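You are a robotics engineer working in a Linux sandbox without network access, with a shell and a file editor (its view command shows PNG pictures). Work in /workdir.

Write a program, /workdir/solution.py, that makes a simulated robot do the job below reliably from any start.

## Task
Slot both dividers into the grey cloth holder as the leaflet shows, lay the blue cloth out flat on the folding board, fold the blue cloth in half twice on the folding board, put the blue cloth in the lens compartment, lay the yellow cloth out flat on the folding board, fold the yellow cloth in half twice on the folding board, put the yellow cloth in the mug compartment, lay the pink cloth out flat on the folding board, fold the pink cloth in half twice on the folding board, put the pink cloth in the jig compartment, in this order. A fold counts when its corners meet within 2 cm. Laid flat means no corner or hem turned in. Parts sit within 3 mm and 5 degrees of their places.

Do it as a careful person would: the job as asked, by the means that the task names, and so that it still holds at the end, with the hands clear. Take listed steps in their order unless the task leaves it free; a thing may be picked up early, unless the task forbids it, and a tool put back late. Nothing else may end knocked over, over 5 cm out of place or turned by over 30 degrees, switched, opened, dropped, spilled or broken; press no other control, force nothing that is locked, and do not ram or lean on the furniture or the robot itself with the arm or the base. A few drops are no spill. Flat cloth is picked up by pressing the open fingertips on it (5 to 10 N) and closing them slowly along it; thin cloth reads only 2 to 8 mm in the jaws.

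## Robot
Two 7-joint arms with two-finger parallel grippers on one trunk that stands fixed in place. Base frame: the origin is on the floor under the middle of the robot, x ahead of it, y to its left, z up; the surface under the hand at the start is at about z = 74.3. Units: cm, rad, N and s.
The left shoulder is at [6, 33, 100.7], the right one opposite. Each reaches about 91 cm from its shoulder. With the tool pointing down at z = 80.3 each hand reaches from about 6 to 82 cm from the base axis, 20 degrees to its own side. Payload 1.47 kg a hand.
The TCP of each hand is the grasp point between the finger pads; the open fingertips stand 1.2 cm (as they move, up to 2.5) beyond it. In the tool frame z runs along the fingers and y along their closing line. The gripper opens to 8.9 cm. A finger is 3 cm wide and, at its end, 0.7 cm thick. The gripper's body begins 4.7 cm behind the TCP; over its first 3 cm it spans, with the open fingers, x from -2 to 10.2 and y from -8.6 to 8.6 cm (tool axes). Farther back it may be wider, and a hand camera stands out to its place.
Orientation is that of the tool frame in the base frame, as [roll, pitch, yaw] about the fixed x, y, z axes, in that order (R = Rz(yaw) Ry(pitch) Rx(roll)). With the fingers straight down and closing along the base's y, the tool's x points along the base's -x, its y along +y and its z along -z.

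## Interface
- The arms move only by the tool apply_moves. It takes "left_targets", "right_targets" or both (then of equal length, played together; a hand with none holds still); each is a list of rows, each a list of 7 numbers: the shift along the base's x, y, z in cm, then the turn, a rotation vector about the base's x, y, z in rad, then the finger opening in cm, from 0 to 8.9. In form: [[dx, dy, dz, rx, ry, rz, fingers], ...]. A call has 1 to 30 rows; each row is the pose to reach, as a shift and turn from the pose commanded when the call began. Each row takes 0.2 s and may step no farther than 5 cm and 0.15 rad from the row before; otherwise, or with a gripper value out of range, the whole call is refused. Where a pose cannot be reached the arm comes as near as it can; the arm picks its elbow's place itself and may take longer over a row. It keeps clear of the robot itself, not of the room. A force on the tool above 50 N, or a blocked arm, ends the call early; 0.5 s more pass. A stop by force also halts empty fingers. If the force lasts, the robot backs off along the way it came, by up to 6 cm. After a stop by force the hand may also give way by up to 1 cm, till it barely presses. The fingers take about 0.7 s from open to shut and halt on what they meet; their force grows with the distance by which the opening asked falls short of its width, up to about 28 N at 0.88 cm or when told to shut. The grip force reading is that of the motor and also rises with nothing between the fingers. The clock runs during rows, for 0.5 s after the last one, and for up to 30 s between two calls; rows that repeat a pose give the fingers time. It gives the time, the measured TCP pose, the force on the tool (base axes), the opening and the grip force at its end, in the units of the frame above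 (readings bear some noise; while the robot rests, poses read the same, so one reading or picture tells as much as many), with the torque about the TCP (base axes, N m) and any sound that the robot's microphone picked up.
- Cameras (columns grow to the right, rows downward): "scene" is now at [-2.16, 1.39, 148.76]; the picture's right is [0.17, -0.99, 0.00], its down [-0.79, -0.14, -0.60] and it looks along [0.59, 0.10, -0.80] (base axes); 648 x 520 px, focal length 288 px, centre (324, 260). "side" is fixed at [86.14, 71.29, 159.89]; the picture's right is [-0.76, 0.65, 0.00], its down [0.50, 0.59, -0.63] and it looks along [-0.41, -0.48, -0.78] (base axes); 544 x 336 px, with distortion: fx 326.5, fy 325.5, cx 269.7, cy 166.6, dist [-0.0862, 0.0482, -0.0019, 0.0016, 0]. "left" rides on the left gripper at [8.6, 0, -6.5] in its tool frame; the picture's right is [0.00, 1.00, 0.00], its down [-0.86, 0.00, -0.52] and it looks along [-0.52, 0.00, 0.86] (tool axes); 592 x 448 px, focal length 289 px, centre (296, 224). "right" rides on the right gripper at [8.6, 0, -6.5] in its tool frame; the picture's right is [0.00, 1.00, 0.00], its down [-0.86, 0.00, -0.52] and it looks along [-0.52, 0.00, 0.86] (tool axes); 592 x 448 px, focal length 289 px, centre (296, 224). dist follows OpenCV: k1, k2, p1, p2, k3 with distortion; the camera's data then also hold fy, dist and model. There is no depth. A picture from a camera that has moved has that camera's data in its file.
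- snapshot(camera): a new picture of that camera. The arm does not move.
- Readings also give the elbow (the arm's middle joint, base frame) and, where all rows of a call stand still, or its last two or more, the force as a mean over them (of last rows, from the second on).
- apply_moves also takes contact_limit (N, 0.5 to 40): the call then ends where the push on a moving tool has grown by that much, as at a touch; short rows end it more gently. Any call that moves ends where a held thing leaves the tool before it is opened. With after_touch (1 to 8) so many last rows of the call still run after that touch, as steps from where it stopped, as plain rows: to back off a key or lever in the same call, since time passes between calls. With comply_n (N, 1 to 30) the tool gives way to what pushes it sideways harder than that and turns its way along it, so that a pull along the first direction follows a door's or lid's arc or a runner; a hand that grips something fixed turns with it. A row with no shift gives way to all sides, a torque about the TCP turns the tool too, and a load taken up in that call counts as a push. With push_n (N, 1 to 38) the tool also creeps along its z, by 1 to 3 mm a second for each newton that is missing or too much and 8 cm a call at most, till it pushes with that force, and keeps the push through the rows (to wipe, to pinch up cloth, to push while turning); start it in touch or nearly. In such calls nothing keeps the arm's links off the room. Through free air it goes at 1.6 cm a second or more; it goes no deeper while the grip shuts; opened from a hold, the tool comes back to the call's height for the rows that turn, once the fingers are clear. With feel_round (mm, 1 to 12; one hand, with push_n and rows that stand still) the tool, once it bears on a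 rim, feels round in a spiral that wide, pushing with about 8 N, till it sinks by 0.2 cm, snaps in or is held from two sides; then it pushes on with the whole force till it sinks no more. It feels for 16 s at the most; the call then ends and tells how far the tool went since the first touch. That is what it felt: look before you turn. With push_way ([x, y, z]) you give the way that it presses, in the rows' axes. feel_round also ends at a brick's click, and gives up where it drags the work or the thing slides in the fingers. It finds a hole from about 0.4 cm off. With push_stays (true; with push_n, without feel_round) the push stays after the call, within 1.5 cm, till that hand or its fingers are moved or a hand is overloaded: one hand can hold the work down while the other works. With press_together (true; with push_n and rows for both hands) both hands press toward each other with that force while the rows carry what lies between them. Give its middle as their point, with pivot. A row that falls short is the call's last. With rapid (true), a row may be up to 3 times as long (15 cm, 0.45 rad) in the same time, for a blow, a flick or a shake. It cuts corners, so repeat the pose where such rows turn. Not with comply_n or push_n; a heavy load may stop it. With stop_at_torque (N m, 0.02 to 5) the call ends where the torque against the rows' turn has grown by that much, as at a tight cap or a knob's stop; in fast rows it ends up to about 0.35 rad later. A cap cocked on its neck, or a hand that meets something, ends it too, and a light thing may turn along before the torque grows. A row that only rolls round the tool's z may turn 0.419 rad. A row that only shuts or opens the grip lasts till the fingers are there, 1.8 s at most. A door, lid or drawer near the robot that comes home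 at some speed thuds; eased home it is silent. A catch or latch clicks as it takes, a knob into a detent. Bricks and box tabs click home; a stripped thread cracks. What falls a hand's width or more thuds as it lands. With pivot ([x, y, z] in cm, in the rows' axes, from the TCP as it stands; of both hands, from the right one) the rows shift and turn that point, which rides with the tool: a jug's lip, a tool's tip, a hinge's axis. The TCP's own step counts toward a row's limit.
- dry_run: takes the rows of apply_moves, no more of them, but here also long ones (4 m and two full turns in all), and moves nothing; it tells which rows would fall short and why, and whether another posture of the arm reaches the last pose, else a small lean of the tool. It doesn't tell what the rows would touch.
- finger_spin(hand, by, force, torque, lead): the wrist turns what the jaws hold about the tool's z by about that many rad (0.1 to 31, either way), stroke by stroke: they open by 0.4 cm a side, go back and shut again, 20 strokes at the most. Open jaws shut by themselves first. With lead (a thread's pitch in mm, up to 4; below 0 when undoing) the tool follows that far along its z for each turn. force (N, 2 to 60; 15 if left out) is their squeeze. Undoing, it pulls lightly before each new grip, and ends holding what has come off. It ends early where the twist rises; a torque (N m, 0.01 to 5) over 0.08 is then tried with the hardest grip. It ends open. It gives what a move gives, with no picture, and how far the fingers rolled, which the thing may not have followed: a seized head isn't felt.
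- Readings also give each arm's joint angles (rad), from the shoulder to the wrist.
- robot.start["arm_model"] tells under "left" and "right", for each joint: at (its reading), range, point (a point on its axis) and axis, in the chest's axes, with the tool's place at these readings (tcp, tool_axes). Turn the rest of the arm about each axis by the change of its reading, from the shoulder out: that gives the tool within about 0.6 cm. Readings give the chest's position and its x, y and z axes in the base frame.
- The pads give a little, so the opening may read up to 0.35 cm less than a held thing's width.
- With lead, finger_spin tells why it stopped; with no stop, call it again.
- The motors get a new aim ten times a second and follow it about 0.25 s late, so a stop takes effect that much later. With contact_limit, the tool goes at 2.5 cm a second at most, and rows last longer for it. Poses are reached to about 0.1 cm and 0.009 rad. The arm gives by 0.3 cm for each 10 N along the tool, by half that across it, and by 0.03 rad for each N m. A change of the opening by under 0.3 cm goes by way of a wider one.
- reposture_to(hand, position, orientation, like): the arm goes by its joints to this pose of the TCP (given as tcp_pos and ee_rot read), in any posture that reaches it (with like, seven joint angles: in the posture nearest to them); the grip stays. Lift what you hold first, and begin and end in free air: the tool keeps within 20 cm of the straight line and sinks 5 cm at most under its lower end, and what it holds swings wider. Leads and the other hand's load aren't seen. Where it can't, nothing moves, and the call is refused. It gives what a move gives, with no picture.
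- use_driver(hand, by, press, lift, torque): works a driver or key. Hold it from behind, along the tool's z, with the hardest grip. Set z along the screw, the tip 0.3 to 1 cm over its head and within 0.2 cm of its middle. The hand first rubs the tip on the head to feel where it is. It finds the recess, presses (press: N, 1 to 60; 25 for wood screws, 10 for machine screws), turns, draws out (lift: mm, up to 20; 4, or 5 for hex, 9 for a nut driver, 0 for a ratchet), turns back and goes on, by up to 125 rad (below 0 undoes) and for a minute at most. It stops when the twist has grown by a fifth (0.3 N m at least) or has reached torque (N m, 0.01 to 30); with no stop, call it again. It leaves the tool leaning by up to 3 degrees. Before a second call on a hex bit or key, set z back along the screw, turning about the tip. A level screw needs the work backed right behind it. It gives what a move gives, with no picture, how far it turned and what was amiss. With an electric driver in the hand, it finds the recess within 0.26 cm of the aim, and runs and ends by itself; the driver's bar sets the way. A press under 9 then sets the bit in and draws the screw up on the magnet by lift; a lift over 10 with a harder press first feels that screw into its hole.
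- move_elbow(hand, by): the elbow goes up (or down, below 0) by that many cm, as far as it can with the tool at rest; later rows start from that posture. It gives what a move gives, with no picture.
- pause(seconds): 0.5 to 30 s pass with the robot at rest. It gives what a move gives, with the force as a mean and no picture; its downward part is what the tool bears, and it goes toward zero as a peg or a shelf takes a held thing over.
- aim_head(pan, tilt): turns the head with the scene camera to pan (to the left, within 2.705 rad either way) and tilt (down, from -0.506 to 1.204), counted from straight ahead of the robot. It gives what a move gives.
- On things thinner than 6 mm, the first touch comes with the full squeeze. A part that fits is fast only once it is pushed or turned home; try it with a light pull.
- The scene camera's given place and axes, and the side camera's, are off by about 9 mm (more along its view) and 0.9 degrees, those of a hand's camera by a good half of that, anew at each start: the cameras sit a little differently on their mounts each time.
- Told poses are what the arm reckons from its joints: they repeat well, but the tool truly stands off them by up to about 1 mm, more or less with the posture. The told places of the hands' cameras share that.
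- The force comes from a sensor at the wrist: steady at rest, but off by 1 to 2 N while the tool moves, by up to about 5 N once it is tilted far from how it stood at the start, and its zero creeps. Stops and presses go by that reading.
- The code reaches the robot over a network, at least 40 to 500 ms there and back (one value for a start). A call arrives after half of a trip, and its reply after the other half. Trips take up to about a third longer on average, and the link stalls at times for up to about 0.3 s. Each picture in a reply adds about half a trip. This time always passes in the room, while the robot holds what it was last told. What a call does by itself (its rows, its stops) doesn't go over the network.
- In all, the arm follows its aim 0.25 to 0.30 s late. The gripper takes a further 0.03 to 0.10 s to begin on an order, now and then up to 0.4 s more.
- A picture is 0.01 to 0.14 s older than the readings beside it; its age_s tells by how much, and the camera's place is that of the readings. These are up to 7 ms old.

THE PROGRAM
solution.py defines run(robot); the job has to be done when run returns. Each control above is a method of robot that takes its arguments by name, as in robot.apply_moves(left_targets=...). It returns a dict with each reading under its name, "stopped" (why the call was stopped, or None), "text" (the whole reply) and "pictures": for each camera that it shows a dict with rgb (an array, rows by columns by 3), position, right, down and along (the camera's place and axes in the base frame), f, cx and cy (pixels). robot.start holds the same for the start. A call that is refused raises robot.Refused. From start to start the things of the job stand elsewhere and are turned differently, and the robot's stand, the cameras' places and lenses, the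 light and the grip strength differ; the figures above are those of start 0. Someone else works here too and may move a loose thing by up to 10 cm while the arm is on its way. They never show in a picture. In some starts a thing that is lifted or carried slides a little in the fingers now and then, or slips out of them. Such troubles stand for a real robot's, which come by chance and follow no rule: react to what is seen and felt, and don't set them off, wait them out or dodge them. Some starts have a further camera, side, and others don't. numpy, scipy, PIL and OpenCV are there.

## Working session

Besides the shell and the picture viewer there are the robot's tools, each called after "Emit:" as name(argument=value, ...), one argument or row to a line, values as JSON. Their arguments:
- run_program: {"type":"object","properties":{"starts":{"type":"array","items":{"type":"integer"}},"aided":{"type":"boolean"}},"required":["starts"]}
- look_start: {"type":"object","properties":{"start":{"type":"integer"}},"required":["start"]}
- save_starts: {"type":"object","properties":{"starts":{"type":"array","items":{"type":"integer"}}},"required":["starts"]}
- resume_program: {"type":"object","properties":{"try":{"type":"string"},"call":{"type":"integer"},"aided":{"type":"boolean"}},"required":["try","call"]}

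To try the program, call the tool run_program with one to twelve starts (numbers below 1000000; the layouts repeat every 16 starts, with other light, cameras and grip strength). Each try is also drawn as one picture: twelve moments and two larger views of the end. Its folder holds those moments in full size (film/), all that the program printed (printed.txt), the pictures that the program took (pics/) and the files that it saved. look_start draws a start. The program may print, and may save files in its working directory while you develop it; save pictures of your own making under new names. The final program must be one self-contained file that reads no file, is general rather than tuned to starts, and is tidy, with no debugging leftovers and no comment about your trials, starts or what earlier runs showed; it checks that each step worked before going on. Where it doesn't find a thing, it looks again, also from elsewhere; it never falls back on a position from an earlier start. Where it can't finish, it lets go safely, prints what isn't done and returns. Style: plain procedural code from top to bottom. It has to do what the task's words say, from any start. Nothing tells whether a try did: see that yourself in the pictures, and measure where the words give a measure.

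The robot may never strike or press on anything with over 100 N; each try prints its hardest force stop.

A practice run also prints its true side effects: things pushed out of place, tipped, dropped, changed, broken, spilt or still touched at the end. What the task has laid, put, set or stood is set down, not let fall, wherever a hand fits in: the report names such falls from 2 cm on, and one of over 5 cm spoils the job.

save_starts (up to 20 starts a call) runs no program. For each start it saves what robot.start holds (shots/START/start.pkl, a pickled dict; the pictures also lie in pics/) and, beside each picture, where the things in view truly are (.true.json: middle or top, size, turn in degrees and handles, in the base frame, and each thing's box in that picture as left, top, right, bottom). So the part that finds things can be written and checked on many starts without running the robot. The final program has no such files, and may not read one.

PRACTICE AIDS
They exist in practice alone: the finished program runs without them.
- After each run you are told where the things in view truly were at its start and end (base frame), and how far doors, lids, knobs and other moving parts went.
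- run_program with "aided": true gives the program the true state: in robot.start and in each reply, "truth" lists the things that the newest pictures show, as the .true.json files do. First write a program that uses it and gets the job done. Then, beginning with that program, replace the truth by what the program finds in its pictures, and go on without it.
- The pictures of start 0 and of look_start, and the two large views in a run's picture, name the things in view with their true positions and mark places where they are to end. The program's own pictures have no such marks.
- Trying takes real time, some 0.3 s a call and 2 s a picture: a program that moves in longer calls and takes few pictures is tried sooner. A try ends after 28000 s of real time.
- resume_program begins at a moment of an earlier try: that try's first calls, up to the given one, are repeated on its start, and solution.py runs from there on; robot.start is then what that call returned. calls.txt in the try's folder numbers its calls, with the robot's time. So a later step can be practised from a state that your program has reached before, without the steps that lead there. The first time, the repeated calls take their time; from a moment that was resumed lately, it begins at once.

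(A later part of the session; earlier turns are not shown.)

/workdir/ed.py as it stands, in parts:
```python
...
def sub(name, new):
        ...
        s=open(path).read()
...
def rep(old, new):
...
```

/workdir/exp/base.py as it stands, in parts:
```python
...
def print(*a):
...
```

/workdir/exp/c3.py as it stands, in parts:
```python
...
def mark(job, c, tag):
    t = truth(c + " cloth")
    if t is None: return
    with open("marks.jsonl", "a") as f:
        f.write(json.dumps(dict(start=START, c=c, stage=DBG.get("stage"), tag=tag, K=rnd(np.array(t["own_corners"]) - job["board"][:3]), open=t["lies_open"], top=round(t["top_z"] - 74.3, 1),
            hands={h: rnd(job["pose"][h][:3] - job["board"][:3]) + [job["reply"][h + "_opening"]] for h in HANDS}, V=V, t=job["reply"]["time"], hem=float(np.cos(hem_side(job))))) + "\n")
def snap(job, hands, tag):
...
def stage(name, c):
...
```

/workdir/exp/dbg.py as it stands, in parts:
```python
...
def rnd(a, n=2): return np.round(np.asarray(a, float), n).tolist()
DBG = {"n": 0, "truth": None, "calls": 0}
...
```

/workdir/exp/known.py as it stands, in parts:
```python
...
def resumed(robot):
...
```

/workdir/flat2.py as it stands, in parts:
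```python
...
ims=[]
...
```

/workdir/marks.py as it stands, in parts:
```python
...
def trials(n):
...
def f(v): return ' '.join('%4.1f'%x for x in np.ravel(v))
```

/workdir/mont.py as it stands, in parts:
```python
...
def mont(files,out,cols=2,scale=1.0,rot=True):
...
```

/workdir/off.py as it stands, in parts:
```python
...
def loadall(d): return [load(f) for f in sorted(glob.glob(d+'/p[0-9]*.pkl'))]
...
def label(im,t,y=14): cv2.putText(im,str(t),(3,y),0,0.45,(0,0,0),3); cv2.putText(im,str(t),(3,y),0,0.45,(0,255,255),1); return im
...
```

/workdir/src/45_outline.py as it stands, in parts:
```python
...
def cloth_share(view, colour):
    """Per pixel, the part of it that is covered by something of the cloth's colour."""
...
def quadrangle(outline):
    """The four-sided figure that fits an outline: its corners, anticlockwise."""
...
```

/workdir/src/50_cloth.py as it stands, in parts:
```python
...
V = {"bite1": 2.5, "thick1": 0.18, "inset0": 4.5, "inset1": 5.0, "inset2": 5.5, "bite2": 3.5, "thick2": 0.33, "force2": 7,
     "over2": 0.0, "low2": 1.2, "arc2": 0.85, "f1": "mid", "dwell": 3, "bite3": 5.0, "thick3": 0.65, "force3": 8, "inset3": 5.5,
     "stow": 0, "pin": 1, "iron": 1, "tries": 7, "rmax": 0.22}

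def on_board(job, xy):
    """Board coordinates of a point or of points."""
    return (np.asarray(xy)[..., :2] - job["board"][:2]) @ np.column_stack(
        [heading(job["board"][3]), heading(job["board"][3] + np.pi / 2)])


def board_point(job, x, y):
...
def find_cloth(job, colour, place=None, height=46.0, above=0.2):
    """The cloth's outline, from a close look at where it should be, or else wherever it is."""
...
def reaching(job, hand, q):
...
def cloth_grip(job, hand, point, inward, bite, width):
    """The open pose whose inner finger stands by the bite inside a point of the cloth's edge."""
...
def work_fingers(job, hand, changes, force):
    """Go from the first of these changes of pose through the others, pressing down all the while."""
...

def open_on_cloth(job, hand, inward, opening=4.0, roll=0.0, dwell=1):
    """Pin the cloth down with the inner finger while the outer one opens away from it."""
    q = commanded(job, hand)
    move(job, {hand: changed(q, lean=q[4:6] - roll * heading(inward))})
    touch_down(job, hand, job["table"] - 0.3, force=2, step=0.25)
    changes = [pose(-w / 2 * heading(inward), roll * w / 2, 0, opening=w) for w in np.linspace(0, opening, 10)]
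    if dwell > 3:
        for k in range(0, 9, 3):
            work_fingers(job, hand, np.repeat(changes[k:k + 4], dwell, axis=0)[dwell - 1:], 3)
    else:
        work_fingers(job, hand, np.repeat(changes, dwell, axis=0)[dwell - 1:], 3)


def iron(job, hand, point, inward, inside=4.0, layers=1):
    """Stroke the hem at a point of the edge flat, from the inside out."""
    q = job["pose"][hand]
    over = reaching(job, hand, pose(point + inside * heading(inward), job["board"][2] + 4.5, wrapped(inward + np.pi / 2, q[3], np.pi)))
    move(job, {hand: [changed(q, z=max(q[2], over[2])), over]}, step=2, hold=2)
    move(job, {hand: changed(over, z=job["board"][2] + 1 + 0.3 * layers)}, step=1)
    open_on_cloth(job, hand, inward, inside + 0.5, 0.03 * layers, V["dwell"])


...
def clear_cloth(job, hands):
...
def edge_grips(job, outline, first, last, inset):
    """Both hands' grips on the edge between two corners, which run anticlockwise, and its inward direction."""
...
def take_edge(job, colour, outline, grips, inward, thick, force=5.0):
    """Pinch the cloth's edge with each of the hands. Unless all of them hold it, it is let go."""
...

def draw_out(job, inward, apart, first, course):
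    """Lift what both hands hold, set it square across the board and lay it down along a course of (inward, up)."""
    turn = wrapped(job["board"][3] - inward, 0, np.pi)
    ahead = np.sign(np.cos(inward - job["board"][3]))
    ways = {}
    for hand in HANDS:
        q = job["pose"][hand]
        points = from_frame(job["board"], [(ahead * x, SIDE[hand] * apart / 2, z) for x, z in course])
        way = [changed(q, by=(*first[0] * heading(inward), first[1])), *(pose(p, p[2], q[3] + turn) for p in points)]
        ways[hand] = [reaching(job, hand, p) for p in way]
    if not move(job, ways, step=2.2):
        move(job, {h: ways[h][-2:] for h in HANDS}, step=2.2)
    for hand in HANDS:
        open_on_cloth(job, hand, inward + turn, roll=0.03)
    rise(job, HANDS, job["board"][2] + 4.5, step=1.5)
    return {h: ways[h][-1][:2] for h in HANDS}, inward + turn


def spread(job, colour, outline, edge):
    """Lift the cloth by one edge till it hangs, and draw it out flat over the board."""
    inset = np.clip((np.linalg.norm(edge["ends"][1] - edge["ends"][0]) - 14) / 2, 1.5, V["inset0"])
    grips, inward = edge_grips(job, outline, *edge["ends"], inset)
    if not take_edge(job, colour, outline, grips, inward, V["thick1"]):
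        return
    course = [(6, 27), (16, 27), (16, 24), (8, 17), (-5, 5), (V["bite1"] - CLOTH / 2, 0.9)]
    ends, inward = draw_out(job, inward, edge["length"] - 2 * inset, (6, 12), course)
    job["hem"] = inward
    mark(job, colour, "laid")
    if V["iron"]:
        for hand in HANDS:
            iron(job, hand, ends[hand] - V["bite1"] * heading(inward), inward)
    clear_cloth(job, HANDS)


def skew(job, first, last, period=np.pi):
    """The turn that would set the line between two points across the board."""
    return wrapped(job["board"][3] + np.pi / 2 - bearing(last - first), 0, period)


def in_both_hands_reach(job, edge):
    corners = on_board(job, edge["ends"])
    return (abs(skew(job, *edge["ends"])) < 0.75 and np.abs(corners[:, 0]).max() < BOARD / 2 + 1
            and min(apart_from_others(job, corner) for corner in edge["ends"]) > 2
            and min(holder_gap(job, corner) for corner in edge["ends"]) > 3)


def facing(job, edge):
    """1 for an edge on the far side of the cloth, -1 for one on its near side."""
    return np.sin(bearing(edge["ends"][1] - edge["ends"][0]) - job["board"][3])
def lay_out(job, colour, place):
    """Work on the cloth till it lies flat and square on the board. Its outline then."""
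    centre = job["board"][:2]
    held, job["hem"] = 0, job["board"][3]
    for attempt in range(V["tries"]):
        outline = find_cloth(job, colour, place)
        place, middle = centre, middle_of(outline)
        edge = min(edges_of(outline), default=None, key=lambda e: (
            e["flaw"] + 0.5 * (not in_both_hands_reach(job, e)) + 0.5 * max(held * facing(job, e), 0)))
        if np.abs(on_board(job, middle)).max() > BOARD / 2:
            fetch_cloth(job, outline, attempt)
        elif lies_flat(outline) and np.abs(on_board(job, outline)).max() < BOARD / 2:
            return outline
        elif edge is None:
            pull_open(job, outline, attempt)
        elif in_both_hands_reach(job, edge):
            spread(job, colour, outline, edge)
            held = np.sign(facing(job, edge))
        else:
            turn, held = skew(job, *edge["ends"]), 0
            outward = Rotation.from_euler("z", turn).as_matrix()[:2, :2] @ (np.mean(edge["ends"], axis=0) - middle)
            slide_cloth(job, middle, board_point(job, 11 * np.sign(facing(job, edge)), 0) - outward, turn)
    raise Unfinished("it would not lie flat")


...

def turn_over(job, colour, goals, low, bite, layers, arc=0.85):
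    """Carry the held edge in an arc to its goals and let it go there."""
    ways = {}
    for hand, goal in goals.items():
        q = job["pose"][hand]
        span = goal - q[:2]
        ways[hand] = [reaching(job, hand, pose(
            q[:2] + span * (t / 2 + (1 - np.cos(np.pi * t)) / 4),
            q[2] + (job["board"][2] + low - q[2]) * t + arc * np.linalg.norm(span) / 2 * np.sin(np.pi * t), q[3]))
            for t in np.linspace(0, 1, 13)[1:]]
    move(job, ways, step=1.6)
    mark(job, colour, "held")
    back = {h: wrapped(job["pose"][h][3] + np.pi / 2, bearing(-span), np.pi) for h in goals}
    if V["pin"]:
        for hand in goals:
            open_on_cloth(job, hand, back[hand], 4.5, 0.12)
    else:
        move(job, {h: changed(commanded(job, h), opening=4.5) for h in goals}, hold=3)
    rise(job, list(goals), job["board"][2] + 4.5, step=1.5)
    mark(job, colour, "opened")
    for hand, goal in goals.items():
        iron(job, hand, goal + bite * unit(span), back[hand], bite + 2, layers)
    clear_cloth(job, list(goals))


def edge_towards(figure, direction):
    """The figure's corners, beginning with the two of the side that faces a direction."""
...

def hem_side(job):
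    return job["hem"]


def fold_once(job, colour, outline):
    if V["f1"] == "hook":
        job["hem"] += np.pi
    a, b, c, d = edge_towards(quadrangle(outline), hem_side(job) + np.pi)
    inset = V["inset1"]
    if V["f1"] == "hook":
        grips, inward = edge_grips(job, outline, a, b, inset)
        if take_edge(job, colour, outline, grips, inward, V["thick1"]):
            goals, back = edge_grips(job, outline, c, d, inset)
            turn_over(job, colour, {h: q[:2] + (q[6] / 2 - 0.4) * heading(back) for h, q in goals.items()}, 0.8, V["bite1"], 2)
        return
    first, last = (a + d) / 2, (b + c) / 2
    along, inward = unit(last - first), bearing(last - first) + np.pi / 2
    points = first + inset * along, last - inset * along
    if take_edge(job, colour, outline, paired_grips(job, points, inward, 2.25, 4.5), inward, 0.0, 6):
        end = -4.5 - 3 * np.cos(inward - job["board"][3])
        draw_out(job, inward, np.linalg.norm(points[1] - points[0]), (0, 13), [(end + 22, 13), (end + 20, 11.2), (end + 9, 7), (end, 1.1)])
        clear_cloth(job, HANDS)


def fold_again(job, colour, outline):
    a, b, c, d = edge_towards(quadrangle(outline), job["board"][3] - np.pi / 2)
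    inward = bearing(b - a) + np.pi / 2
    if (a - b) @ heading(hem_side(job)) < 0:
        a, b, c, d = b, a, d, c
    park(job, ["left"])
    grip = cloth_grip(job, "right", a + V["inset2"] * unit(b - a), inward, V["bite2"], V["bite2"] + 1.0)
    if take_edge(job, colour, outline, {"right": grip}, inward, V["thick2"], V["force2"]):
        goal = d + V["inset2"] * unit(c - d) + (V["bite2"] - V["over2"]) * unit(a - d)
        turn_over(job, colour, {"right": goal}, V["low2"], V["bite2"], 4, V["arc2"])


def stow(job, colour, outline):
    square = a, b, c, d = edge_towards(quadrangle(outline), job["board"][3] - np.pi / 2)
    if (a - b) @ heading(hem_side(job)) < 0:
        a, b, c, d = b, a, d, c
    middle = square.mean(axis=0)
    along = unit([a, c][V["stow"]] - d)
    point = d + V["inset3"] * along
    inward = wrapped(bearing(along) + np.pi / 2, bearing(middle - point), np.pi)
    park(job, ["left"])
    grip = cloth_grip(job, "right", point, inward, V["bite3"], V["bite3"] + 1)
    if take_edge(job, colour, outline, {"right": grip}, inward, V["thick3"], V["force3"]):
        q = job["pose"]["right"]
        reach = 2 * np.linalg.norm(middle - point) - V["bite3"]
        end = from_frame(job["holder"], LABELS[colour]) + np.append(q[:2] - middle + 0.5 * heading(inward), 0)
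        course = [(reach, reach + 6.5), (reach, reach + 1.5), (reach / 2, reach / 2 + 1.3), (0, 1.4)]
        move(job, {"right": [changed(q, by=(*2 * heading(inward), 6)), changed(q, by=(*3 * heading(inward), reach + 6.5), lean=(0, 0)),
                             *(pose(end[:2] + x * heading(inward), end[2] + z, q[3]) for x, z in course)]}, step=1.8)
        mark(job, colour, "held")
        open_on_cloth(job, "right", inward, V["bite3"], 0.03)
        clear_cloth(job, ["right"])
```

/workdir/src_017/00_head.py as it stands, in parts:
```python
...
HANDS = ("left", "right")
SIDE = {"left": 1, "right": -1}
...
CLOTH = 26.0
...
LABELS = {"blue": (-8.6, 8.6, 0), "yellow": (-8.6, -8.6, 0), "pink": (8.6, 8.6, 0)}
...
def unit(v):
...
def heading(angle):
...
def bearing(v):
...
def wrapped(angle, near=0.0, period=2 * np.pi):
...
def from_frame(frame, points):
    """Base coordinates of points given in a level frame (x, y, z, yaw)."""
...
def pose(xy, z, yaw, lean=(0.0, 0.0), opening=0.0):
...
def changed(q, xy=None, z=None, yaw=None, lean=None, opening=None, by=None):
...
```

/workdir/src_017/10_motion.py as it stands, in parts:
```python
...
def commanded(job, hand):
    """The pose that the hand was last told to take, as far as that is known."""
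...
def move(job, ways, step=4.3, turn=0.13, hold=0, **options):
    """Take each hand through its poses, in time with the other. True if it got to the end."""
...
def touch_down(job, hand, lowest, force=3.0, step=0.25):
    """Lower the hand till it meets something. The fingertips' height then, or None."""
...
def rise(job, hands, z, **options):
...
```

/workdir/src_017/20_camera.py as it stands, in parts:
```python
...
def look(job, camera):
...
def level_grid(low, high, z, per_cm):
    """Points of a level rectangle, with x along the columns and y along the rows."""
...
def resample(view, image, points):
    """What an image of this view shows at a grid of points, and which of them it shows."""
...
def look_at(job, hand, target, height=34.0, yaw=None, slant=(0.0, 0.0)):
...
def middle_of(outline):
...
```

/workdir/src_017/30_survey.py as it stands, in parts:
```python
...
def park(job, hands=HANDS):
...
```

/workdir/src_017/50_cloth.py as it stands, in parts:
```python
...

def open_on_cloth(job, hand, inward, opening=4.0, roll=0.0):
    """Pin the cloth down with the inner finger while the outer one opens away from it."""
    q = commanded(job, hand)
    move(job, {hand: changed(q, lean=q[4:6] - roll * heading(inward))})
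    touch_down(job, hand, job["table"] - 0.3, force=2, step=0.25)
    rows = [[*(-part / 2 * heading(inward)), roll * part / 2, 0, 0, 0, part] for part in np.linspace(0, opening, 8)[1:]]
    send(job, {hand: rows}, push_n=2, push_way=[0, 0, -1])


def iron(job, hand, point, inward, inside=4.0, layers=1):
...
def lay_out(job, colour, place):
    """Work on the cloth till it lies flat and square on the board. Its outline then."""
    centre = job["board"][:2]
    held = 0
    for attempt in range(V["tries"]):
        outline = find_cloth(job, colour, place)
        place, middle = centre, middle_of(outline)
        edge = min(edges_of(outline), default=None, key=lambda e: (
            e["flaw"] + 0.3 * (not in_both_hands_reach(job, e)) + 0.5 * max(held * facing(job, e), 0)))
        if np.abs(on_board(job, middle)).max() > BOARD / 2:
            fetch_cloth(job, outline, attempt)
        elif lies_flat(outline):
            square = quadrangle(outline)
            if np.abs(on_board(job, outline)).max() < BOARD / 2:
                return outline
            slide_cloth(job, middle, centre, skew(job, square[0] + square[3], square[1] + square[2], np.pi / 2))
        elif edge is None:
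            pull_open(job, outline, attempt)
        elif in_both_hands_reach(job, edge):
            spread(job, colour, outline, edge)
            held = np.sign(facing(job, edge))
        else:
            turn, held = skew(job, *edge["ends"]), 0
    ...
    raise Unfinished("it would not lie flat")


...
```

```bash
cd /workdir && python3 - <<'E'
from marks import *
T=trials(17)
import collections
used=collections.defaultdict(list)
for d in glob.glob('runs/017_*'):
    for l in open(d+'/marks.jsonl'):
        m=json.loads(l)
        if m['stage']=='L' and m['tag']=='pinched':
            for h in m['hands'].values():
                D=np.linalg.norm(np.array(m['K'])-h[:3],axis=1)
                if D.min()<4: used[m['start'],m['c'][0]].append(D.argmin())
R=[]
for k,t in T.items():
    if ('F1','opened') not in t: continue
    h=t['F1','held']; P=t['F1','pinched']
    for hand in ('left','right'):
        q=np.array(h['hands'][hand]); p=np.array(P['hands'][hand]); i=np.linalg.norm(P['K']-p[:3],axis=1).argmin()
        D=np.linalg.norm(P['K']-q[:3],axis=1); j=D.argmin()
        s=np.sign(q[0]-p[0]); S=np.array([s,1 if hand=='left' else -1,1]); z=np.array([1,1,0])
        K0=t['L','end']['K']; E=t['F1','end']['K']; O=t['F1','opened']['K']
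        n=used[k].count(i)
        if n==0: R.append((((E[i]-q[:3])*S)[0],'%2d%s %s'%(k[0],k[1],hand[0]),f((K0[i]-p[:3]*z)*S*[-1,1,1]),'o %.2f %.2f'%(p[3],q[3]),f((h['K'][i]-q[:3])*S),f((O[i]-q[:3]*z)*S),f((E[i]-q[:3]*z)*S),h['V'].get('pin'),'bot',f(((h['K'][j]-K0[j])*S)[:2]),f(((E[j]-h['K'][j])*S)[:2])))
for r in sorted(R): print(*r[1:],sep=' | ')
E
```

```text
11y r |  2.8  1.6  0.3 | o 0.24 0.24 | -0.1  1.0  0.0 | -0.7  1.3  2.1 | -1.7 -0.1  0.6 | 0 | bot |  0.7 -0.2 |  1.0 -1.0
 1b l |  2.3  2.0  0.1 | o 0.03 0.03 | -0.5  1.4 -0.2 | -1.5  1.7  0.5 | -1.5  1.9  0.3 | 0 | bot | -0.8  0.5 | -1.2  0.2
10y l |  2.3  1.5  0.3 | o 0.24 0.24 | -0.1  1.5  0.1 | -0.1  1.9  1.4 |  0.3  2.1  1.3 | 0 | bot |  0.2  0.2 | -0.3  0.3
 2b r |  2.1  1.8  1.0 | o 0.73 0.20 | -0.1  1.4  1.4 |  1.5  1.8  0.7 |  1.1  1.8  0.6 | 0 | bot | -0.3 -0.1 | -0.2  0.3
 4y r |  2.2  2.1  0.5 | o 0.20 0.20 |  0.1  1.9  0.9 |  1.4  1.9  0.6 |  1.2  2.1  0.4 | 1 | bot |  0.3  0.1 | -0.3  0.1
45b r |  0.4 -0.2  0.1 | o 0.33 0.33 |  0.1 -0.7 -0.0 | -0.0 -0.7  0.4 |  1.3 -0.8  1.4 | 1 | bot | -0.3 -0.0 | -0.5  0.1
 4p r |  2.1  1.4  1.2 | o 0.52 0.20 |  0.1  0.8  1.1 |  1.4  1.4  1.5 |  1.4  2.1  0.6 | 1 | bot |  0.6 -0.2 | -0.2  0.2
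 1p r |  2.2  1.7  0.6 | o 0.20 0.20 |  0.2  1.1  0.6 |  1.4  1.2  0.5 |  1.4  1.4  0.5 | 1 | bot |  0.2 -0.1 | -0.0 -0.0
11b l |  2.8  1.3  0.2 | o 0.24 0.24 | -0.3  1.2  0.0 |  1.1  1.2  1.6 |  1.4  1.5  1.5 | 1 | bot | -0.4  0.2 | -0.5  0.0
 7p r |  3.0  1.4  0.1 | o 0.24 0.24 |  0.1  1.5  0.1 |  0.8  1.5  1.5 |  1.5  1.8  1.4 | 0 | bot |  0.5 -0.1 | -0.3 -0.0
15y l |  2.7  1.4  0.2 | o 0.36 0.25 | -0.1  1.2  0.0 |  0.7  1.4  1.6 |  1.5  1.6  1.2 | 1 | bot | -0.1  0.0 | -0.8  0.2
45y r |  2.6  1.7  0.1 | o 0.22 0.22 |  0.0  1.0 -0.0 |  1.5  1.0  1.7 |  1.5  1.5  1.2 | 0 | bot |  0.2 -0.1 | -0.6  0.5
15b r |  1.4  1.5  0.1 | o 0.61 0.25 |  0.1  1.0  0.6 |  1.5  1.1  1.3 |  1.6  2.1  1.7 | 1 | bot |  1.1 -0.2 | -0.2  0.3
 1b r |  1.8  1.2  0.4 | o 0.84 0.84 | -0.3  1.0  1.2 |  0.8  0.8  1.7 |  1.6  1.5  0.9 | 0 | bot |  1.1 -0.0 | -0.3 -0.1
 0y r |  2.4  1.2  1.4 | o 0.15 0.15 |  0.0  0.7  1.3 |  1.9  1.0  0.8 |  1.6  1.3  0.8 | 1 | bot |  0.2  0.2 | -0.4  0.3
 0y l |  2.7  1.7  0.1 | o 0.24 0.24 | -0.0  1.6  0.0 |  0.6  1.7  1.4 |  1.7  1.9  1.4 | 1 | bot |  0.1  0.0 | -0.3  0.3
 4b l |  2.6  1.2  0.1 | o 0.24 0.24 | -0.2  0.9 -0.1 |  0.7  0.9  1.8 |  1.7  1.3  1.7 | 1 | bot | -0.6  0.5 | -0.2  0.1
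 6b l |  2.9  1.3  0.1 | o 0.25 0.25 | -0.2  1.3  0.0 |  0.9  1.3  1.6 |  1.7  1.3  1.5 | 1 | bot | -0.2  0.2 | -0.4  0.0
 6p l |  2.6  1.1  0.9 | o 0.25 0.25 | -0.1  0.7  0.9 |  1.7  0.9  0.9 |  1.8  1.4  0.6 | 0 | bot |  0.2 -0.2 | -0.4  0.0
 0b l |  2.6  1.7  0.1 | o 0.24 0.24 | -0.0  1.8 -0.0 |  1.3  1.8  1.4 |  1.9  1.9  1.4 | 0 | bot | -0.1  0.2 | -0.1  0.0
 2p l |  1.7  1.1  0.9 | o 0.45 0.25 | -0.1  0.4  1.2 |  1.6  0.2  1.6 |  1.9  1.0  0.8 | 1 | bot |  0.8 -0.3 |  0.1  0.1
 1y r |  2.3  1.2  1.0 | o 0.20 0.20 |  0.1  0.3  1.6 |  1.9  0.8  1.5 |  1.9  1.8  1.0 | 1 | bot | -0.1  0.8 | -0.0 -0.2
 4y l |  2.7  1.4  0.1 | o 0.24 0.24 | -0.1  1.2 -0.1 |  1.3  1.2  1.7 |  1.9  1.2  1.3 | 1 | bot |  0.2 -0.1 | -0.2  0.1
 1y l |  2.4  1.8  0.1 | o 0.23 0.23 | -0.1  0.8 -0.0 |  1.8  0.9  1.6 |  2.0  1.0  1.2 | 1 | bot | -0.4 -0.6 | -0.4  0.1
 7y l |  2.6  1.8  0.1 | o 0.24 0.24 | -0.0  1.3 -0.0 |  1.5  1.3  1.6 |  2.1  1.5  1.2 | 1 | bot | -0.5  0.2 | -0.3  0.3
 6b r |  2.6  1.8  0.1 | o 0.88 0.68 | -0.0  1.4  0.6 |  0.6  0.9  1.8 |  2.1  1.6  1.5 | 1 | bot | -0.0 -0.0 | -0.0  0.1
11p l |  2.5  1.9  0.3 | o 0.24 0.24 | -0.0  0.5  0.2 |  1.2  0.3  2.2 |  2.1  0.7  1.7 | 1 | bot | -0.4  0.1 | -0.4  0.2
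 1p l |  2.4  1.5  0.1 | o 0.23 0.23 | -0.1  0.8  0.0 |  1.3  0.3  2.0 |  2.1  0.7  1.7 | 1 | bot | -0.3  0.1 | -0.0 -0.1
 4b r |  1.7  1.7  0.1 | o 0.28 0.28 |  0.0  0.3  0.8 |  1.8  1.2  1.6 |  2.1  1.8  1.5 | 1 | bot |  0.5  0.6 |  0.1 -0.0
 4p l |  2.4  1.3  0.1 | o 0.24 0.24 | -0.1  0.5 -0.1 |  1.3  0.6  1.7 |  2.2  0.7  1.1 | 1 | bot |  0.1  1.4 | -0.2  0.0
 2p r |  2.8  1.5  0.1 | o 0.25 0.25 | -0.1  1.3  0.0 |  1.4  1.2  2.1 |  2.3  1.3  1.9 | 1 | bot | -0.5 -0.0 | -0.2  0.6
 7y r |  2.7  1.7  0.6 | o 0.24 0.24 |  0.0  0.3  2.0 |  2.5  1.3  0.9 |  2.3  1.8  0.4 | 1 | bot |  0.6 -0.2 |  0.4 -0.1
15y r |  2.3  1.5  0.1 | o 0.65 0.25 | -0.1  0.4  0.1 |  1.2  0.3  1.8 |  2.4  1.3  1.2 | 1 | bot |  0.6 -0.5 |  0.1  0.6
 8b l |  2.4  1.2  1.5 | o 0.25 0.25 | -0.1  0.0  1.9 |  2.2 -0.6  0.2 |  2.4  0.6  0.2 | 1 | bot | -0.5  0.1 | -0.3  0.0
11y l |  2.6  1.7  0.2 | o 0.72 0.24 | -0.2  0.8  0.1 | -1.6  1.3  1.4 |  2.6  2.2  1.9 | 0 | bot | -0.2  0.8 |  0.7  0.6
15b l |  2.7  1.4  0.1 | o 0.25 0.25 | -0.2  1.2 -0.0 |  1.1  0.7  1.7 |  2.8  0.7  1.4 | 1 | bot | -0.8 -0.2 | -0.2  0.2
 7b l |  2.6  1.1  0.1 | o 0.24 0.24 | -0.0  0.2  1.1 |  2.8 -0.4  1.2 |  2.9  1.0  0.6 | 1 | bot | -0.2 -0.6 | -0.9  1.0
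11p r |  2.4  1.3  1.0 | o 0.24 0.20 | -0.1  0.9  1.9 |  3.1  1.2  0.4 |  2.9  1.5  0.3 | 1 | bot |  1.0 -0.6 |  0.3  0.3
 2y l |  2.6  1.6  0.2 | o 0.20 0.20 | -0.1  0.9  0.4 | -1.3  0.8  1.7 |  3.0  1.9  1.0 | 1 | bot |  1.5 -0.2 | -0.4  0.3
 2b l |  2.5  1.7  0.1 | o 0.17 0.17 |  0.0  1.1  0.9 |  3.2  1.0  0.9 |  3.1  1.2  0.9 | 0 | bot |  1.0 -0.1 | -0.2  0.1
10y r |  1.9  1.9  1.0 | o 0.16 0.16 |  0.0  1.8  1.0 |  3.3  1.3  0.6 |  3.2  1.3  0.4 | 0 | bot |  0.5 -0.3 | -0.4  0.3
45b l |  2.4  1.7  0.2 | o 0.15 0.15 |  0.0  0.9  1.0 | -0.5  1.4  1.7 |  3.3  1.1  0.1 | 1 | bot |  0.1 -0.1 | -0.4  0.1
10b l |  2.5  1.4  0.2 | o 0.20 0.20 | -0.1  1.0  0.2 | -0.6  0.9  1.9 |  3.4  1.4  0.6 | 1 | bot | -0.7  0.7 |  0.4 -0.1
 6y l |  1.2  0.9  2.3 | o 0.40 0.15 |  0.0  0.3  2.3 |  3.2 -1.1  0.6 |  3.4  1.2  0.5 | 1 | bot | -0.4  0.0 |  0.8  0.1
 0b r |  2.4  1.4  0.8 | o 0.15 0.15 | -0.0  1.6  1.1 |  3.4  1.5  0.1 |  3.5  1.5  0.1 | 0 | bot |  0.4 -0.1 | -0.2  0.1
45y l |  2.5  2.0  0.8 | o 0.33 0.18 | -0.1  1.7  1.1 | -0.1  2.1  0.5 |  3.5  1.3  1.0 | 0 | bot | -0.1 -0.4 |  2.3 -0.7
 6y r |  2.2  1.8  0.1 | o 0.40 0.20 |  0.0  2.2  0.1 |  0.8  2.1  2.2 |  3.7  2.0  0.4 | 1 | bot |  0.1  0.1 | -0.2  0.2
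 8b r |  2.5  2.3  0.1 | o 0.15 0.15 |  0.2  1.9 -0.6 |  3.4  1.1  2.4 |  3.7  1.2  1.6 | 1 | bot |  0.8 -0.1 | -0.2  0.2
 7p l |  2.7  1.6  0.1 | o 0.24 0.24 | -0.2  1.4 -0.0 |  3.0  1.1  2.6 |  3.9  1.4  1.8 | 0 | bot |  1.4  0.8 | -0.5  0.4
10b r |  2.3  1.9  0.4 | o 0.12 0.12 | -1.7  0.9 -0.4 | -2.2  1.1  0.5 |  4.2  1.2  1.6 | 1 | bot | -0.2 -0.4 |  0.3  0.6
 2y r |  2.3  1.7  0.1 | o 0.53 0.20 |  0.0  1.0  0.2 |  0.1  0.8  2.6 |  4.6  0.5  0.3 | 1 | bot | -0.2 -0.0 |  0.4 -0.2
 6p r |  2.7  1.8  0.5 | o 0.25 0.25 | -0.1  1.4  1.3 |  4.2  2.4  2.2 |  4.9  2.2  0.8 | 0 | bot |  0.5  0.4 | -0.2  0.2
11b r |  2.4  2.0  0.2 | o 0.55 0.24 |  0.2  2.0  0.0 |  2.5  1.7  2.0 |  5.5  0.7  1.1 | 1 | bot | -0.0 -0.0 |  1.3 -0.8
 7b r |  2.6  1.6  0.4 | o 0.24 0.24 |  0.1  0.9  1.0 |  1.7  0.6  1.4 |  6.0 -0.2  1.7 | 1 | bot |  0.3 -0.2 |  4.0 -0.5
 5b l |  2.5  1.6  1.2 | o 0.15 0.15 | -0.1  0.6  1.7 |  1.2  0.5  2.2 |  6.5 -0.3  0.0 | 1 | bot |  1.0  0.0 |  1.7 -0.4
 5b r |  2.5  1.8  0.1 | o 0.20 0.20 |  0.0  1.8  0.8 | -1.4  1.6  1.4 |  7.1  1.0  1.0 | 1 | bot |  0.1  0.1 |  0.8  0.8
```

```bash
cd /workdir && python3 - <<'E'
from off import *
ims=[]
import itertools
for s in (1,2,7,9,4,5):
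    P=[p for p in loadall(f'runs/018_start{s}')]
    for i,p in enumerate(P[1:],1):
        if p['tag'] and p['tag'][:2]=='S ' and P[i-1]['tag'][:2]=='F2' and p['camera']=='right':
            ims.append(label(np.ascontiguousarray(p['rgb'][0:330,96:496,::-1]),f"{s} {p['id']} z{p['eye'][2]-74.3:.0f}"))
mont(ims[:12],'view/b.png',4,1)
E
```

```text
(no output)
```

View /workdir/view/b.png

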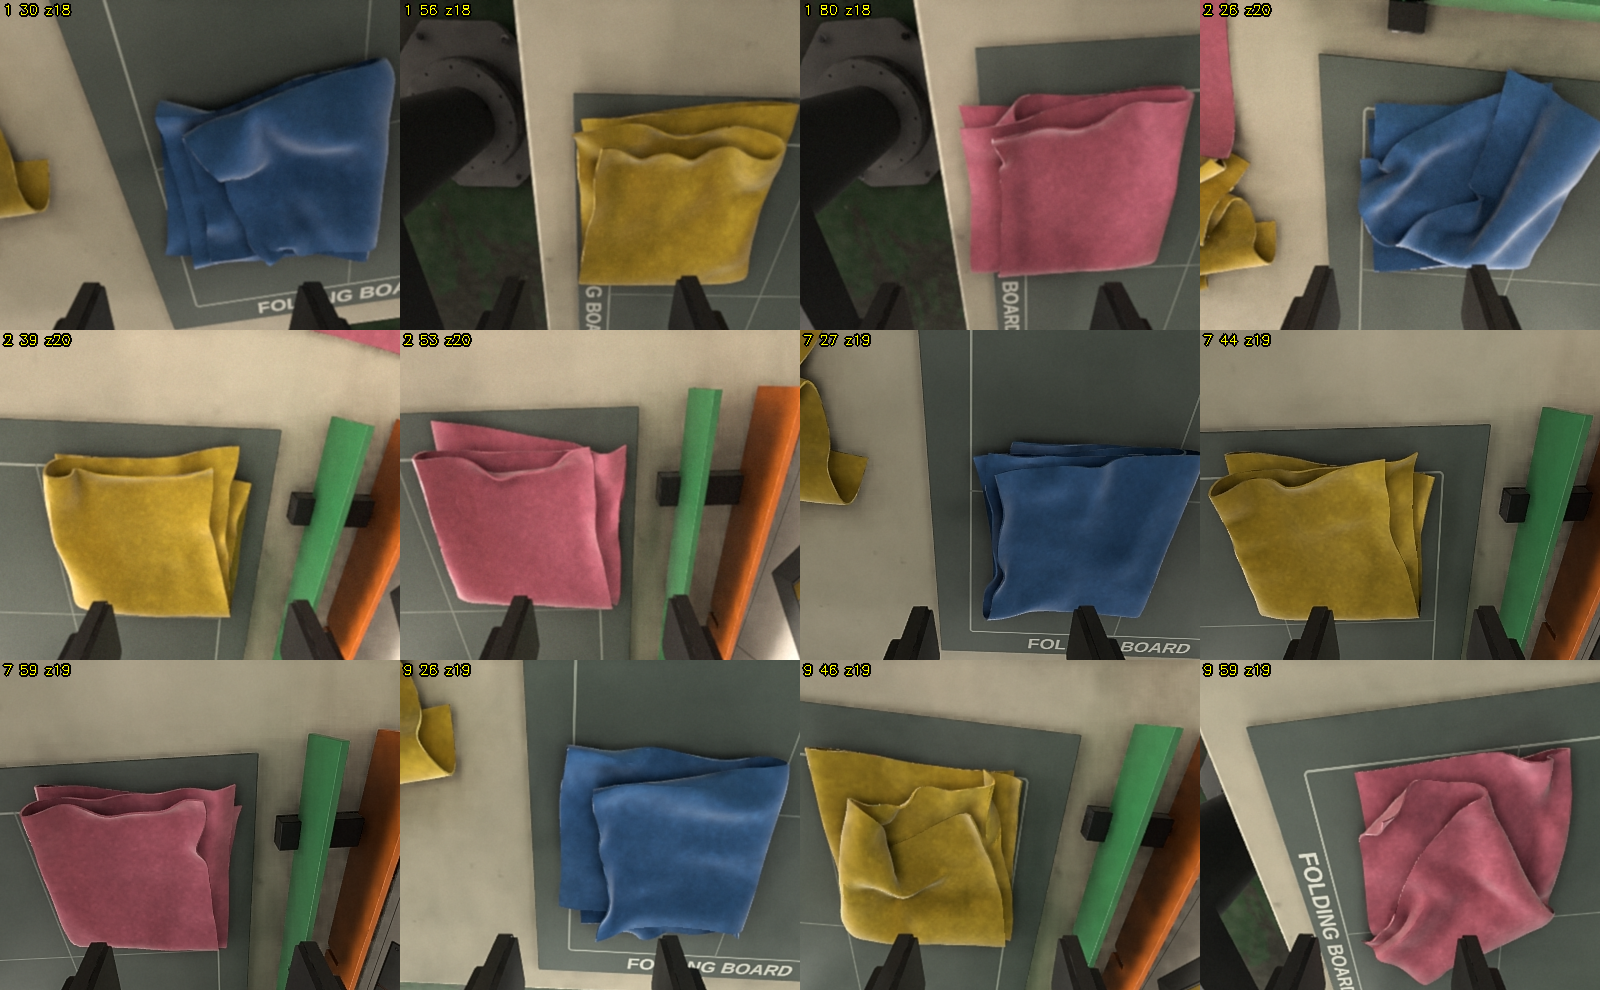

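```bash
cd /workdir && cp -r src src_018
python3 - <<'E'
from ed import *
s=open('src/50_cloth.py').read()
i=s.index('V = {'); j=s.index('def on_board')
s=s[:i]+'''V = {"bite1": 5.25, "thick1": 0.0, "flap1": 4.4, "roll1": 0.015, "inset0": 1.5, "inset1": 1.5, "inset2": 1.5, "bite2": 2.7, "thick2": 0.25, "force2": 7,
     "flap2": 2.2, "low2": 1.2, "arc2": 0.85, "f1": "lift", "bite3": 4.0, "thick3": 0.5, "force3": 8, "inset3": 2.5,
     "stow": "diag", "iron": 0, "iron2": 0, "tries": 6, "fling": 0}


'''+s[j:]
open('src/50_cloth.py','w').write(s)
sub('open_on_cloth','''
def open_on_cloth(job, hand, inward, opening=4.0, roll=0.0):
    """Pin the cloth down with the inner finger while the outer one opens away from it."""
    q = commanded(job, hand)
    move(job, {hand: changed(q, lean=q[4:6] - roll * heading(inward))})
    touch_down(job, hand, job["table"] - 0.3, force=2, step=0.25)
    changes = [pose(-w / 2 * heading(inward), roll * w / 2, 0, opening=w) for w in np.linspace(0, opening, 10)]
    work_fingers(job, hand, changes, 3)
''')
rep('0.03 * layers, V["dwell"])','0.03 * layers)')
sub('draw_out','''
def draw_out(job, inward, apart, course):
    """Lift what both hands hold, set it square across the board and take it along a course of (x, height)."""
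    turn = wrapped(job["board"][3] - inward, 0, np.pi)
    ways = {}
    for hand in HANDS:
        q = job["pose"][hand]
        points = from_frame(job["board"], [(x, SIDE[hand] * apart / 2, z) for x, z in course])
        way = [changed(q, by=(*6 * heading(inward), 12)), *(pose(p, p[2], q[3] + turn) for p in points)]
        ways[hand] = [reaching(job, hand, p) for p in way]
    if not move(job, ways, step=2.2):
        move(job, {h: ways[h][-2:] for h in HANDS}, step=2.2)
''')
sub('spread','''
def spread(job, colour, outline, edge):
    """Lift the cloth by one edge till it hangs, and draw it out flat over the board."""
    inset = V["inset0"]
    grips, inward = edge_grips(job, outline, *edge["ends"], inset)
    if not take_edge(job, colour, outline, grips, inward, V["thick1"]):
        return
    hang = CLOTH - V["flap1"]
    end = V["flap1"] - CLOTH / 2
    apart = edge["length"] - 2 * inset
    if V["fling"]:
        draw_out(job, inward, apart, [(-4, hang + 4), (-4, hang + 4)])
        def rows(course):
            return {h: [reaching(job, h, pose(p, p[2], job["pose"][h][3])) for p in from_frame(
                job["board"], [(x, SIDE[h] * apart / 2, z) for x, z in course])] for h in HANDS}
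        move(job, rows([(4, hang + 3), (13, hang + 2), (5, hang - 5), (0, hang - 11)]), step=14, turn=0.4, rapid=True)
        mark(job, colour, "flung")
        move(job, rows([(end + 5, 5), (end, 0.9)]), step=2.2)
    else:
        draw_out(job, inward, apart, [(6, hang + 4), (17, hang + 4), (16.5, hang + 1), (9, hang - 5), (end + 5, 5), (end, 0.9)])
    mark(job, colour, "held")
    for hand in HANDS:
        open_on_cloth(job, hand, job["board"][3], roll=V["roll1"])
    rise(job, HANDS, job["board"][2] + 4.5, step=1.5)
    mark(job, colour, "laid")
    if V["iron"]:
        for hand in HANDS:
            iron(job, hand, board_point(job, -CLOTH / 2, SIDE[hand] * apart / 2), job["board"][3])
    clear_cloth(job, HANDS)
''')
sub('turn_over','''
def corner_in_view(job, hand, colour, guess, outward, above):
    """The tip of the corner that points that way near a place."""
    view = look(job, hand)
    points = level_grid(guess - 6, guess + 6, job["board"][2] + above, 10)
    covered = cv2.medianBlur(resample(view, cloth_share(view, colour), points)[0], 3) > 0.5
    found = points[covered, :2]
    return found[(found @ heading(outward)).argmax()] if len(found) else guess


def arc_to(job, hand, goal, low, arc=0.85):
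    """The poses that carry a held edge over to a goal."""
    q = job["pose"][hand]
    span = goal - q[:2]
    return [reaching(job, hand, pose(
        q[:2] + span * (t / 2 + (1 - np.cos(np.pi * t)) / 4),
        q[2] + (job["board"][2] + low - q[2]) * t + arc * np.linalg.norm(span) / 2 * np.sin(np.pi * t), q[3]))
        for t in np.linspace(0, 1, 13)[1:]]


def set_on_corners(job, colour, corners, offsets, back, low, roll, opening, above):
    """Lay what the hands hold at an offset from the corners of the layer below, and let it go there."""
    goals = {}
    for hand, guess in corners.items():
        outward = job["board"][3] + np.sign(on_board(job, guess)[1]) * 0.75 * np.pi
        seen = corner_in_view(job, hand, colour, guess, outward, above)
        V["seen_" + hand] = rnd(seen - job["board"][:2])
        goals[hand] = reaching(job, hand, pose(seen + offsets[hand], job["board"][2] + low, job["pose"][hand][3]))
    mark(job, colour, "servo")
    move(job, {h: [changed(q, by=(*1.2 * heading(back), 1.0)), q] for h, q in goals.items()}, step=1.0)
    mark(job, colour, "held")
    for hand in goals:
        open_on_cloth(job, hand, back, opening, roll)
    rise(job, list(goals), job["board"][2] + 4.5, step=1.5)
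    mark(job, colour, "opened")
    return goals
''')
sub('hem_side','')
sub('fold_once','''
def fold_once(job, colour, outline):
    ahead = job["board"][3]
    a, b, c, d = edge_towards(quadrangle(outline), ahead + np.pi)
    offsets = {h: V["flap1"] * heading(ahead) - SIDE[h] * V["inset1"] * heading(ahead + np.pi / 2) for h in HANDS}
    grips, inward = edge_grips(job, outline, *((a, b) if V["f1"] == "lift" else (c, d)), V["inset1"])
    if not take_edge(job, colour, outline, grips, inward, V["thick1"]):
        return
    if V["f1"] == "lift":
        hang = CLOTH - V["flap1"]
        apart = np.linalg.norm(a - b) - 2 * V["inset1"]
        end = V["flap1"] - 12
        draw_out(job, inward, apart, [(0, hang + 4), (-19, hang + 4), (-18.5, hang + 1), (-10, hang - 6), (hang - 15.6, 6.5),
                                      (2, hang - 14), (-1, hang - 14), (end + 4, 5)])
        corners = {h: board_point(job, -12, SIDE[h] * CLOTH / 2) for h in HANDS}
    else:
        corners = {"left": a, "right": b}
        move(job, {h: arc_to(job, h, corners[h] + offsets[h] + 4 * heading(ahead), 5, 0.7) for h in HANDS}, step=1.6)
    set_on_corners(job, colour, corners, offsets, ahead, 0.9, V["roll1"], 4.0, 0.2)
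    clear_cloth(job, HANDS)
''')
sub('fold_again','''
def fold_again(job, colour, outline):
    a, b, c, d = edge_towards(quadrangle(outline), job["board"][3] - np.pi / 2)
    inward = bearing(d - a)
    park(job, ["left"])
    grip = cloth_grip(job, "right", a + V["inset2"] * unit(b - a), inward, V["bite2"], V["bite2"] + 1.3)
    if take_edge(job, colour, outline, {"right": grip}, inward, V["thick2"], V["force2"]):
        offset = V["inset2"] * unit(c - d) - V["flap2"] * heading(inward)
        move(job, {"right": arc_to(job, "right", d + offset - 4 * heading(inward), 5.5, 0.7)}, step=1.6)
        goals = set_on_corners(job, colour, {"right": d}, {"right": offset}, inward + np.pi, V["low2"], 0.12, 4.5, 0.5)
        if V["iron2"]:
            iron(job, "right", goals["right"][:2] + V["bite2"] * heading(inward), inward + np.pi, V["bite2"] + 2, 4)
        clear_cloth(job, ["right"])
''')
sub('stow','''
def stow(job, colour, outline):
    square = a, b, c, d = edge_towards(quadrangle(outline), job["board"][3] - np.pi / 2)
    middle = square.mean(axis=0)
    if V["stow"] == "hem":
        point, inward = d + V["inset3"] * unit(a - d), bearing(a - d) + np.pi / 2
    elif V["stow"] == "side":
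        point, inward = d + V["inset3"] * unit(c - d), bearing(d - c) + np.pi / 2
    else:
        point, inward = d, bearing(middle - d)
    park(job, ["left"])
    grip = cloth_grip(job, "right", point, inward, V["bite3"], V["bite3"] + 1)
    if take_edge(job, colour, outline, {"right": grip}, inward, V["thick3"], V["force3"]):
        q = job["pose"]["right"]
        reach = 2 * (middle - point) @ heading(inward) - V["bite3"] + 1
        end = from_frame(job["holder"], LABELS[colour]) + np.append(q[:2] - middle + 0.7 * unit(middle - d), 0)
        course = [(reach, reach + 6.5), (reach, reach + 1.5), (reach / 2, reach / 2 + 1.3), (0, 1.4)]
        move(job, {"right": [changed(q, by=(*2 * heading(inward), 6)), changed(q, by=(*5 * heading(inward), reach + 6.5), lean=(0, 0)),
                             *(pose(end[:2] + x * heading(inward), end[2] + z, q[3]) for x, z in course)]}, step=1.8)
        mark(job, colour, "held")
        open_on_cloth(job, "right", inward, 3.0, 0.06)
        clear_cloth(job, ["right"])
''')
rep('''    held, job["hem"] = 0, job["board"][3]
''','''    held = 0
''')
E
sed -i 's/, hem=float(np.cos(hem_side(job)))//' exp/c3.py
cat >> exp/c3.py <<'E'
def closeup(job, hand, c, xy, tag):
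    old = DBG.get("tag"); DBG["tag"] = "c " + tag + " " + c
    look_at(job, hand, [*xy, job["board"][2]], 19)
    DBG["tag"] = old
E
cat > exp/e13.py <<'E'
def run(robot):
    job = resumed(robot); b = job["board"]; c = "blue"
    stage("L", c); o = find_cloth(job, c, b[:2]); mark(job, c, "end")
    stage("F1", c); fold_once(job, c, o)
    o = find_cloth(job, c, b[:2] - [5, 0], 38, 0.5); mark(job, c, "end")
    stage("F2", c); fold_again(job, c, o)
    o = find_cloth(job, c, middle_of(o) + [0, 6.5], 30, 0.8); mark(job, c, "end")
    stage("S", c); stow(job, c, o)
    o = find_cloth(job, c, from_frame(job["holder"], LABELS[c])[:2], 30, 0.8); mark(job, c, "end")
E
cat > mk.py <<'E'
from marks import *
# mk.py run : all marks
for d in sorted(glob.glob(f'runs/{int(sys.argv[1]):03d}_*')):
    if len(sys.argv)>2 and d.split('start')[-1]!=sys.argv[2][:-1]: continue
    for l in open(d+'/marks.jsonl'):
        m=json.loads(l)
        if len(sys.argv)>2 and m['c'][0]!=sys.argv[2][-1]: continue
        print('%-2s %-7s'%(m['stage'],m['tag']),' |'.join(f(k) for k in m['K']),m['top'],*([' H',f(m['hands']['left']),f(m['hands']['right'])] if m['tag'] in('pinched','held') else [m['V'].get('seen_left'),m['V'].get('seen_right')] if m['tag']=='servo' else []))
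E
./mk.sh exp/c3.py exp/known.py exp/e13.py
```

```text
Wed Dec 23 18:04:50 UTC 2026
```

Emit:
resume_program(
  try="018_start2",
  call=84,
  aided=true,
)

```text
start 2: the program crashed; ended at 238 s after 31 calls; force stops 0; side effects: none; picture: runs/020_start2/film.png
truly, at the start (base frame, cm): green divider middle [59.0, -21.5, 76.6], turned -90.0 degrees; orange divider middle [63.0, -21.5, 76.6], turned -90.0 degrees; blue cloth middle [33.3, 11.3, 75.5], its own corners [[40.1, 2.5, 77.0], [45.5, 19.4, 74.2], [25.6, 20.7, 74.1], [27.1, 0.8, 74.3]], 44% lying open; folding board top [40.0, -21.5, 74.3], turned 90.0 degrees; lens compartment top [33.9, -49.9, 74.4], turned 90.0 degrees; yellow cloth middle [44.8, 8.5, 75.5], its own corners [[39.1, -0.5, 74.1], [48.6, -0.4, 74.1], [50.0, 15.8, 74.1], [39.6, 14.1, 74.1]], 31% lying open; mug compartment top [33.9, -67.1, 74.4], turned 90.0 degrees; pink cloth middle [63.1, 11.5, 74.2], its own corners [[75.2, -3.1, 74.1], [77.8, 22.6, 74.2], [51.7, 25.6, 74.1], [49.7, 0.0, 76.1]], 100% lying open; jig compartment top [51.1, -49.9, 74.4], turned 90.0 degrees; leaflet middle [75.1, -25.8, 87.3], turned -92.0 degrees
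truly, at the end (base frame, cm): green divider middle [59.0, -21.5, 76.6], turned -90.0 degrees; orange divider middle [63.0, -21.5, 76.6], turned -90.0 degrees; blue cloth middle [33.2, -22.9, 74.6], its own corners [[25.6, -35.5, 74.4], [27.2, -10.1, 75.4], [28.1, -10.8, 74.6], [27.3, -34.4, 75.4]], 52% lying open; folding board top [40.0, -21.5, 74.3], turned 90.0 degrees; lens compartment top [33.9, -49.9, 74.4], turned 90.0 degrees; yellow cloth middle [44.7, 8.0, 75.4], its own corners [[44.3, -1.5, 74.1], [48.8, -0.4, 74.1], [50.1, 16.1, 74.1], [38.2, 12.1, 74.2]], 32% lying open; mug compartment top [33.9, -67.1, 74.4], turned 90.0 degrees; pink cloth middle [63.1, 11.5, 74.1], its own corners [[75.2, -3.1, 74.1], [77.8, 22.6, 74.2], [51.7, 25.6, 74.1], [49.9, 0.0, 76.2]], 100% lying open; jig compartment top [51.1, -49.9, 74.4], turned 90.0 degrees
Traceback (most recent call last):
  File "solution.py", line 1409, in run
    stage("F2", c); fold_again(job, c, o)
                    ~~~~~~~~~~^^^^^^^^^^^
  File "solution.py", line 1286, in fold_again
    if take_edge(job, colour, outline, {"right": grip}, inward, V["thick2"], V["force2"]):
       ~~~~~~~~~^^^^^^^^^^^^^^^^^^^^^^^^^^^^^^^^^^^^^^^^^^^^^^^^^^^^^^^^^^^^^^^^^^^^^^^^^
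  File "solution.py", line 1117, in take_edge
    if pinch(job, hand, changed(grip, by=deeper * (thick > 0) * heading(inward)), inward, thick, force):
       ~~~~~^^^^^^^^^^^^^^^^^^^^^^^^^^^^^^^^^^^^^^^^^^^^^^^^^^^^^^^^^^^^^^^^^^^^^^^^^^^^^^^^^^^^^^^^^^^
  File "solution.py", line 970, in pinch
    changes = [straddling(inward, w, thick) if thick else pose((0, 0), 0, 0, opening=w) for w in widths]
               ~~~~~~~~~~^^^^^^^^^^^^^^^^^^
  File "solution.py", line 948, in straddling
    roll = min(thick / (opening + 0.7), V["rmax"], thick / 1.5)
                                        ~^^^^^^^^
KeyError: 'rmax'
```

```bash
cd /workdir && python3 mk.py 20 && grep '!!' runs/020*/log.txt | cut -c1-300; python3 stages.py 20 all L,F1,F2,S 4 11 15,15
```

```text
L  end     12.4 -14.7  0.5 |12.7 10.5  0.1 |-12.6 10.9  0.1 |-12.7 -13.4  1.2 1.2
F1 pinched 10.9 -15.1  0.5 |11.6 10.3  0.1 |-10.8 10.9  0.1 |-11.8 -13.6  0.7 1.5  H -9.5  9.4  0.2  0.2 -9.8 -12.1  0.2  0.2
F1 servo   -12.1 -13.7  0.1 |-12.4 11.7  1.0 |-4.4 12.2  3.7 |-5.9 -11.0  4.3 6.1 [-12.62, 10.98] [-12.08, -13.62]
F1 held    -13.9 -13.8  0.1 |-12.2 11.4  1.1 |-9.5 10.9  0.3 |-9.6 -12.4  1.6 2.4  H -8.2  9.5  0.9  0.2 -7.7 -12.1  0.9  0.2
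F1 opened  -14.4 -14.0  0.1 |-12.8 11.4  1.1 |-11.9 10.7  0.3 |-12.7 -12.9  1.1 1.6
F1 end     -14.4 -14.0  0.1 |-12.8 11.4  1.1 |-11.9 10.7  0.3 |-12.7 -12.9  1.1 1.6
```

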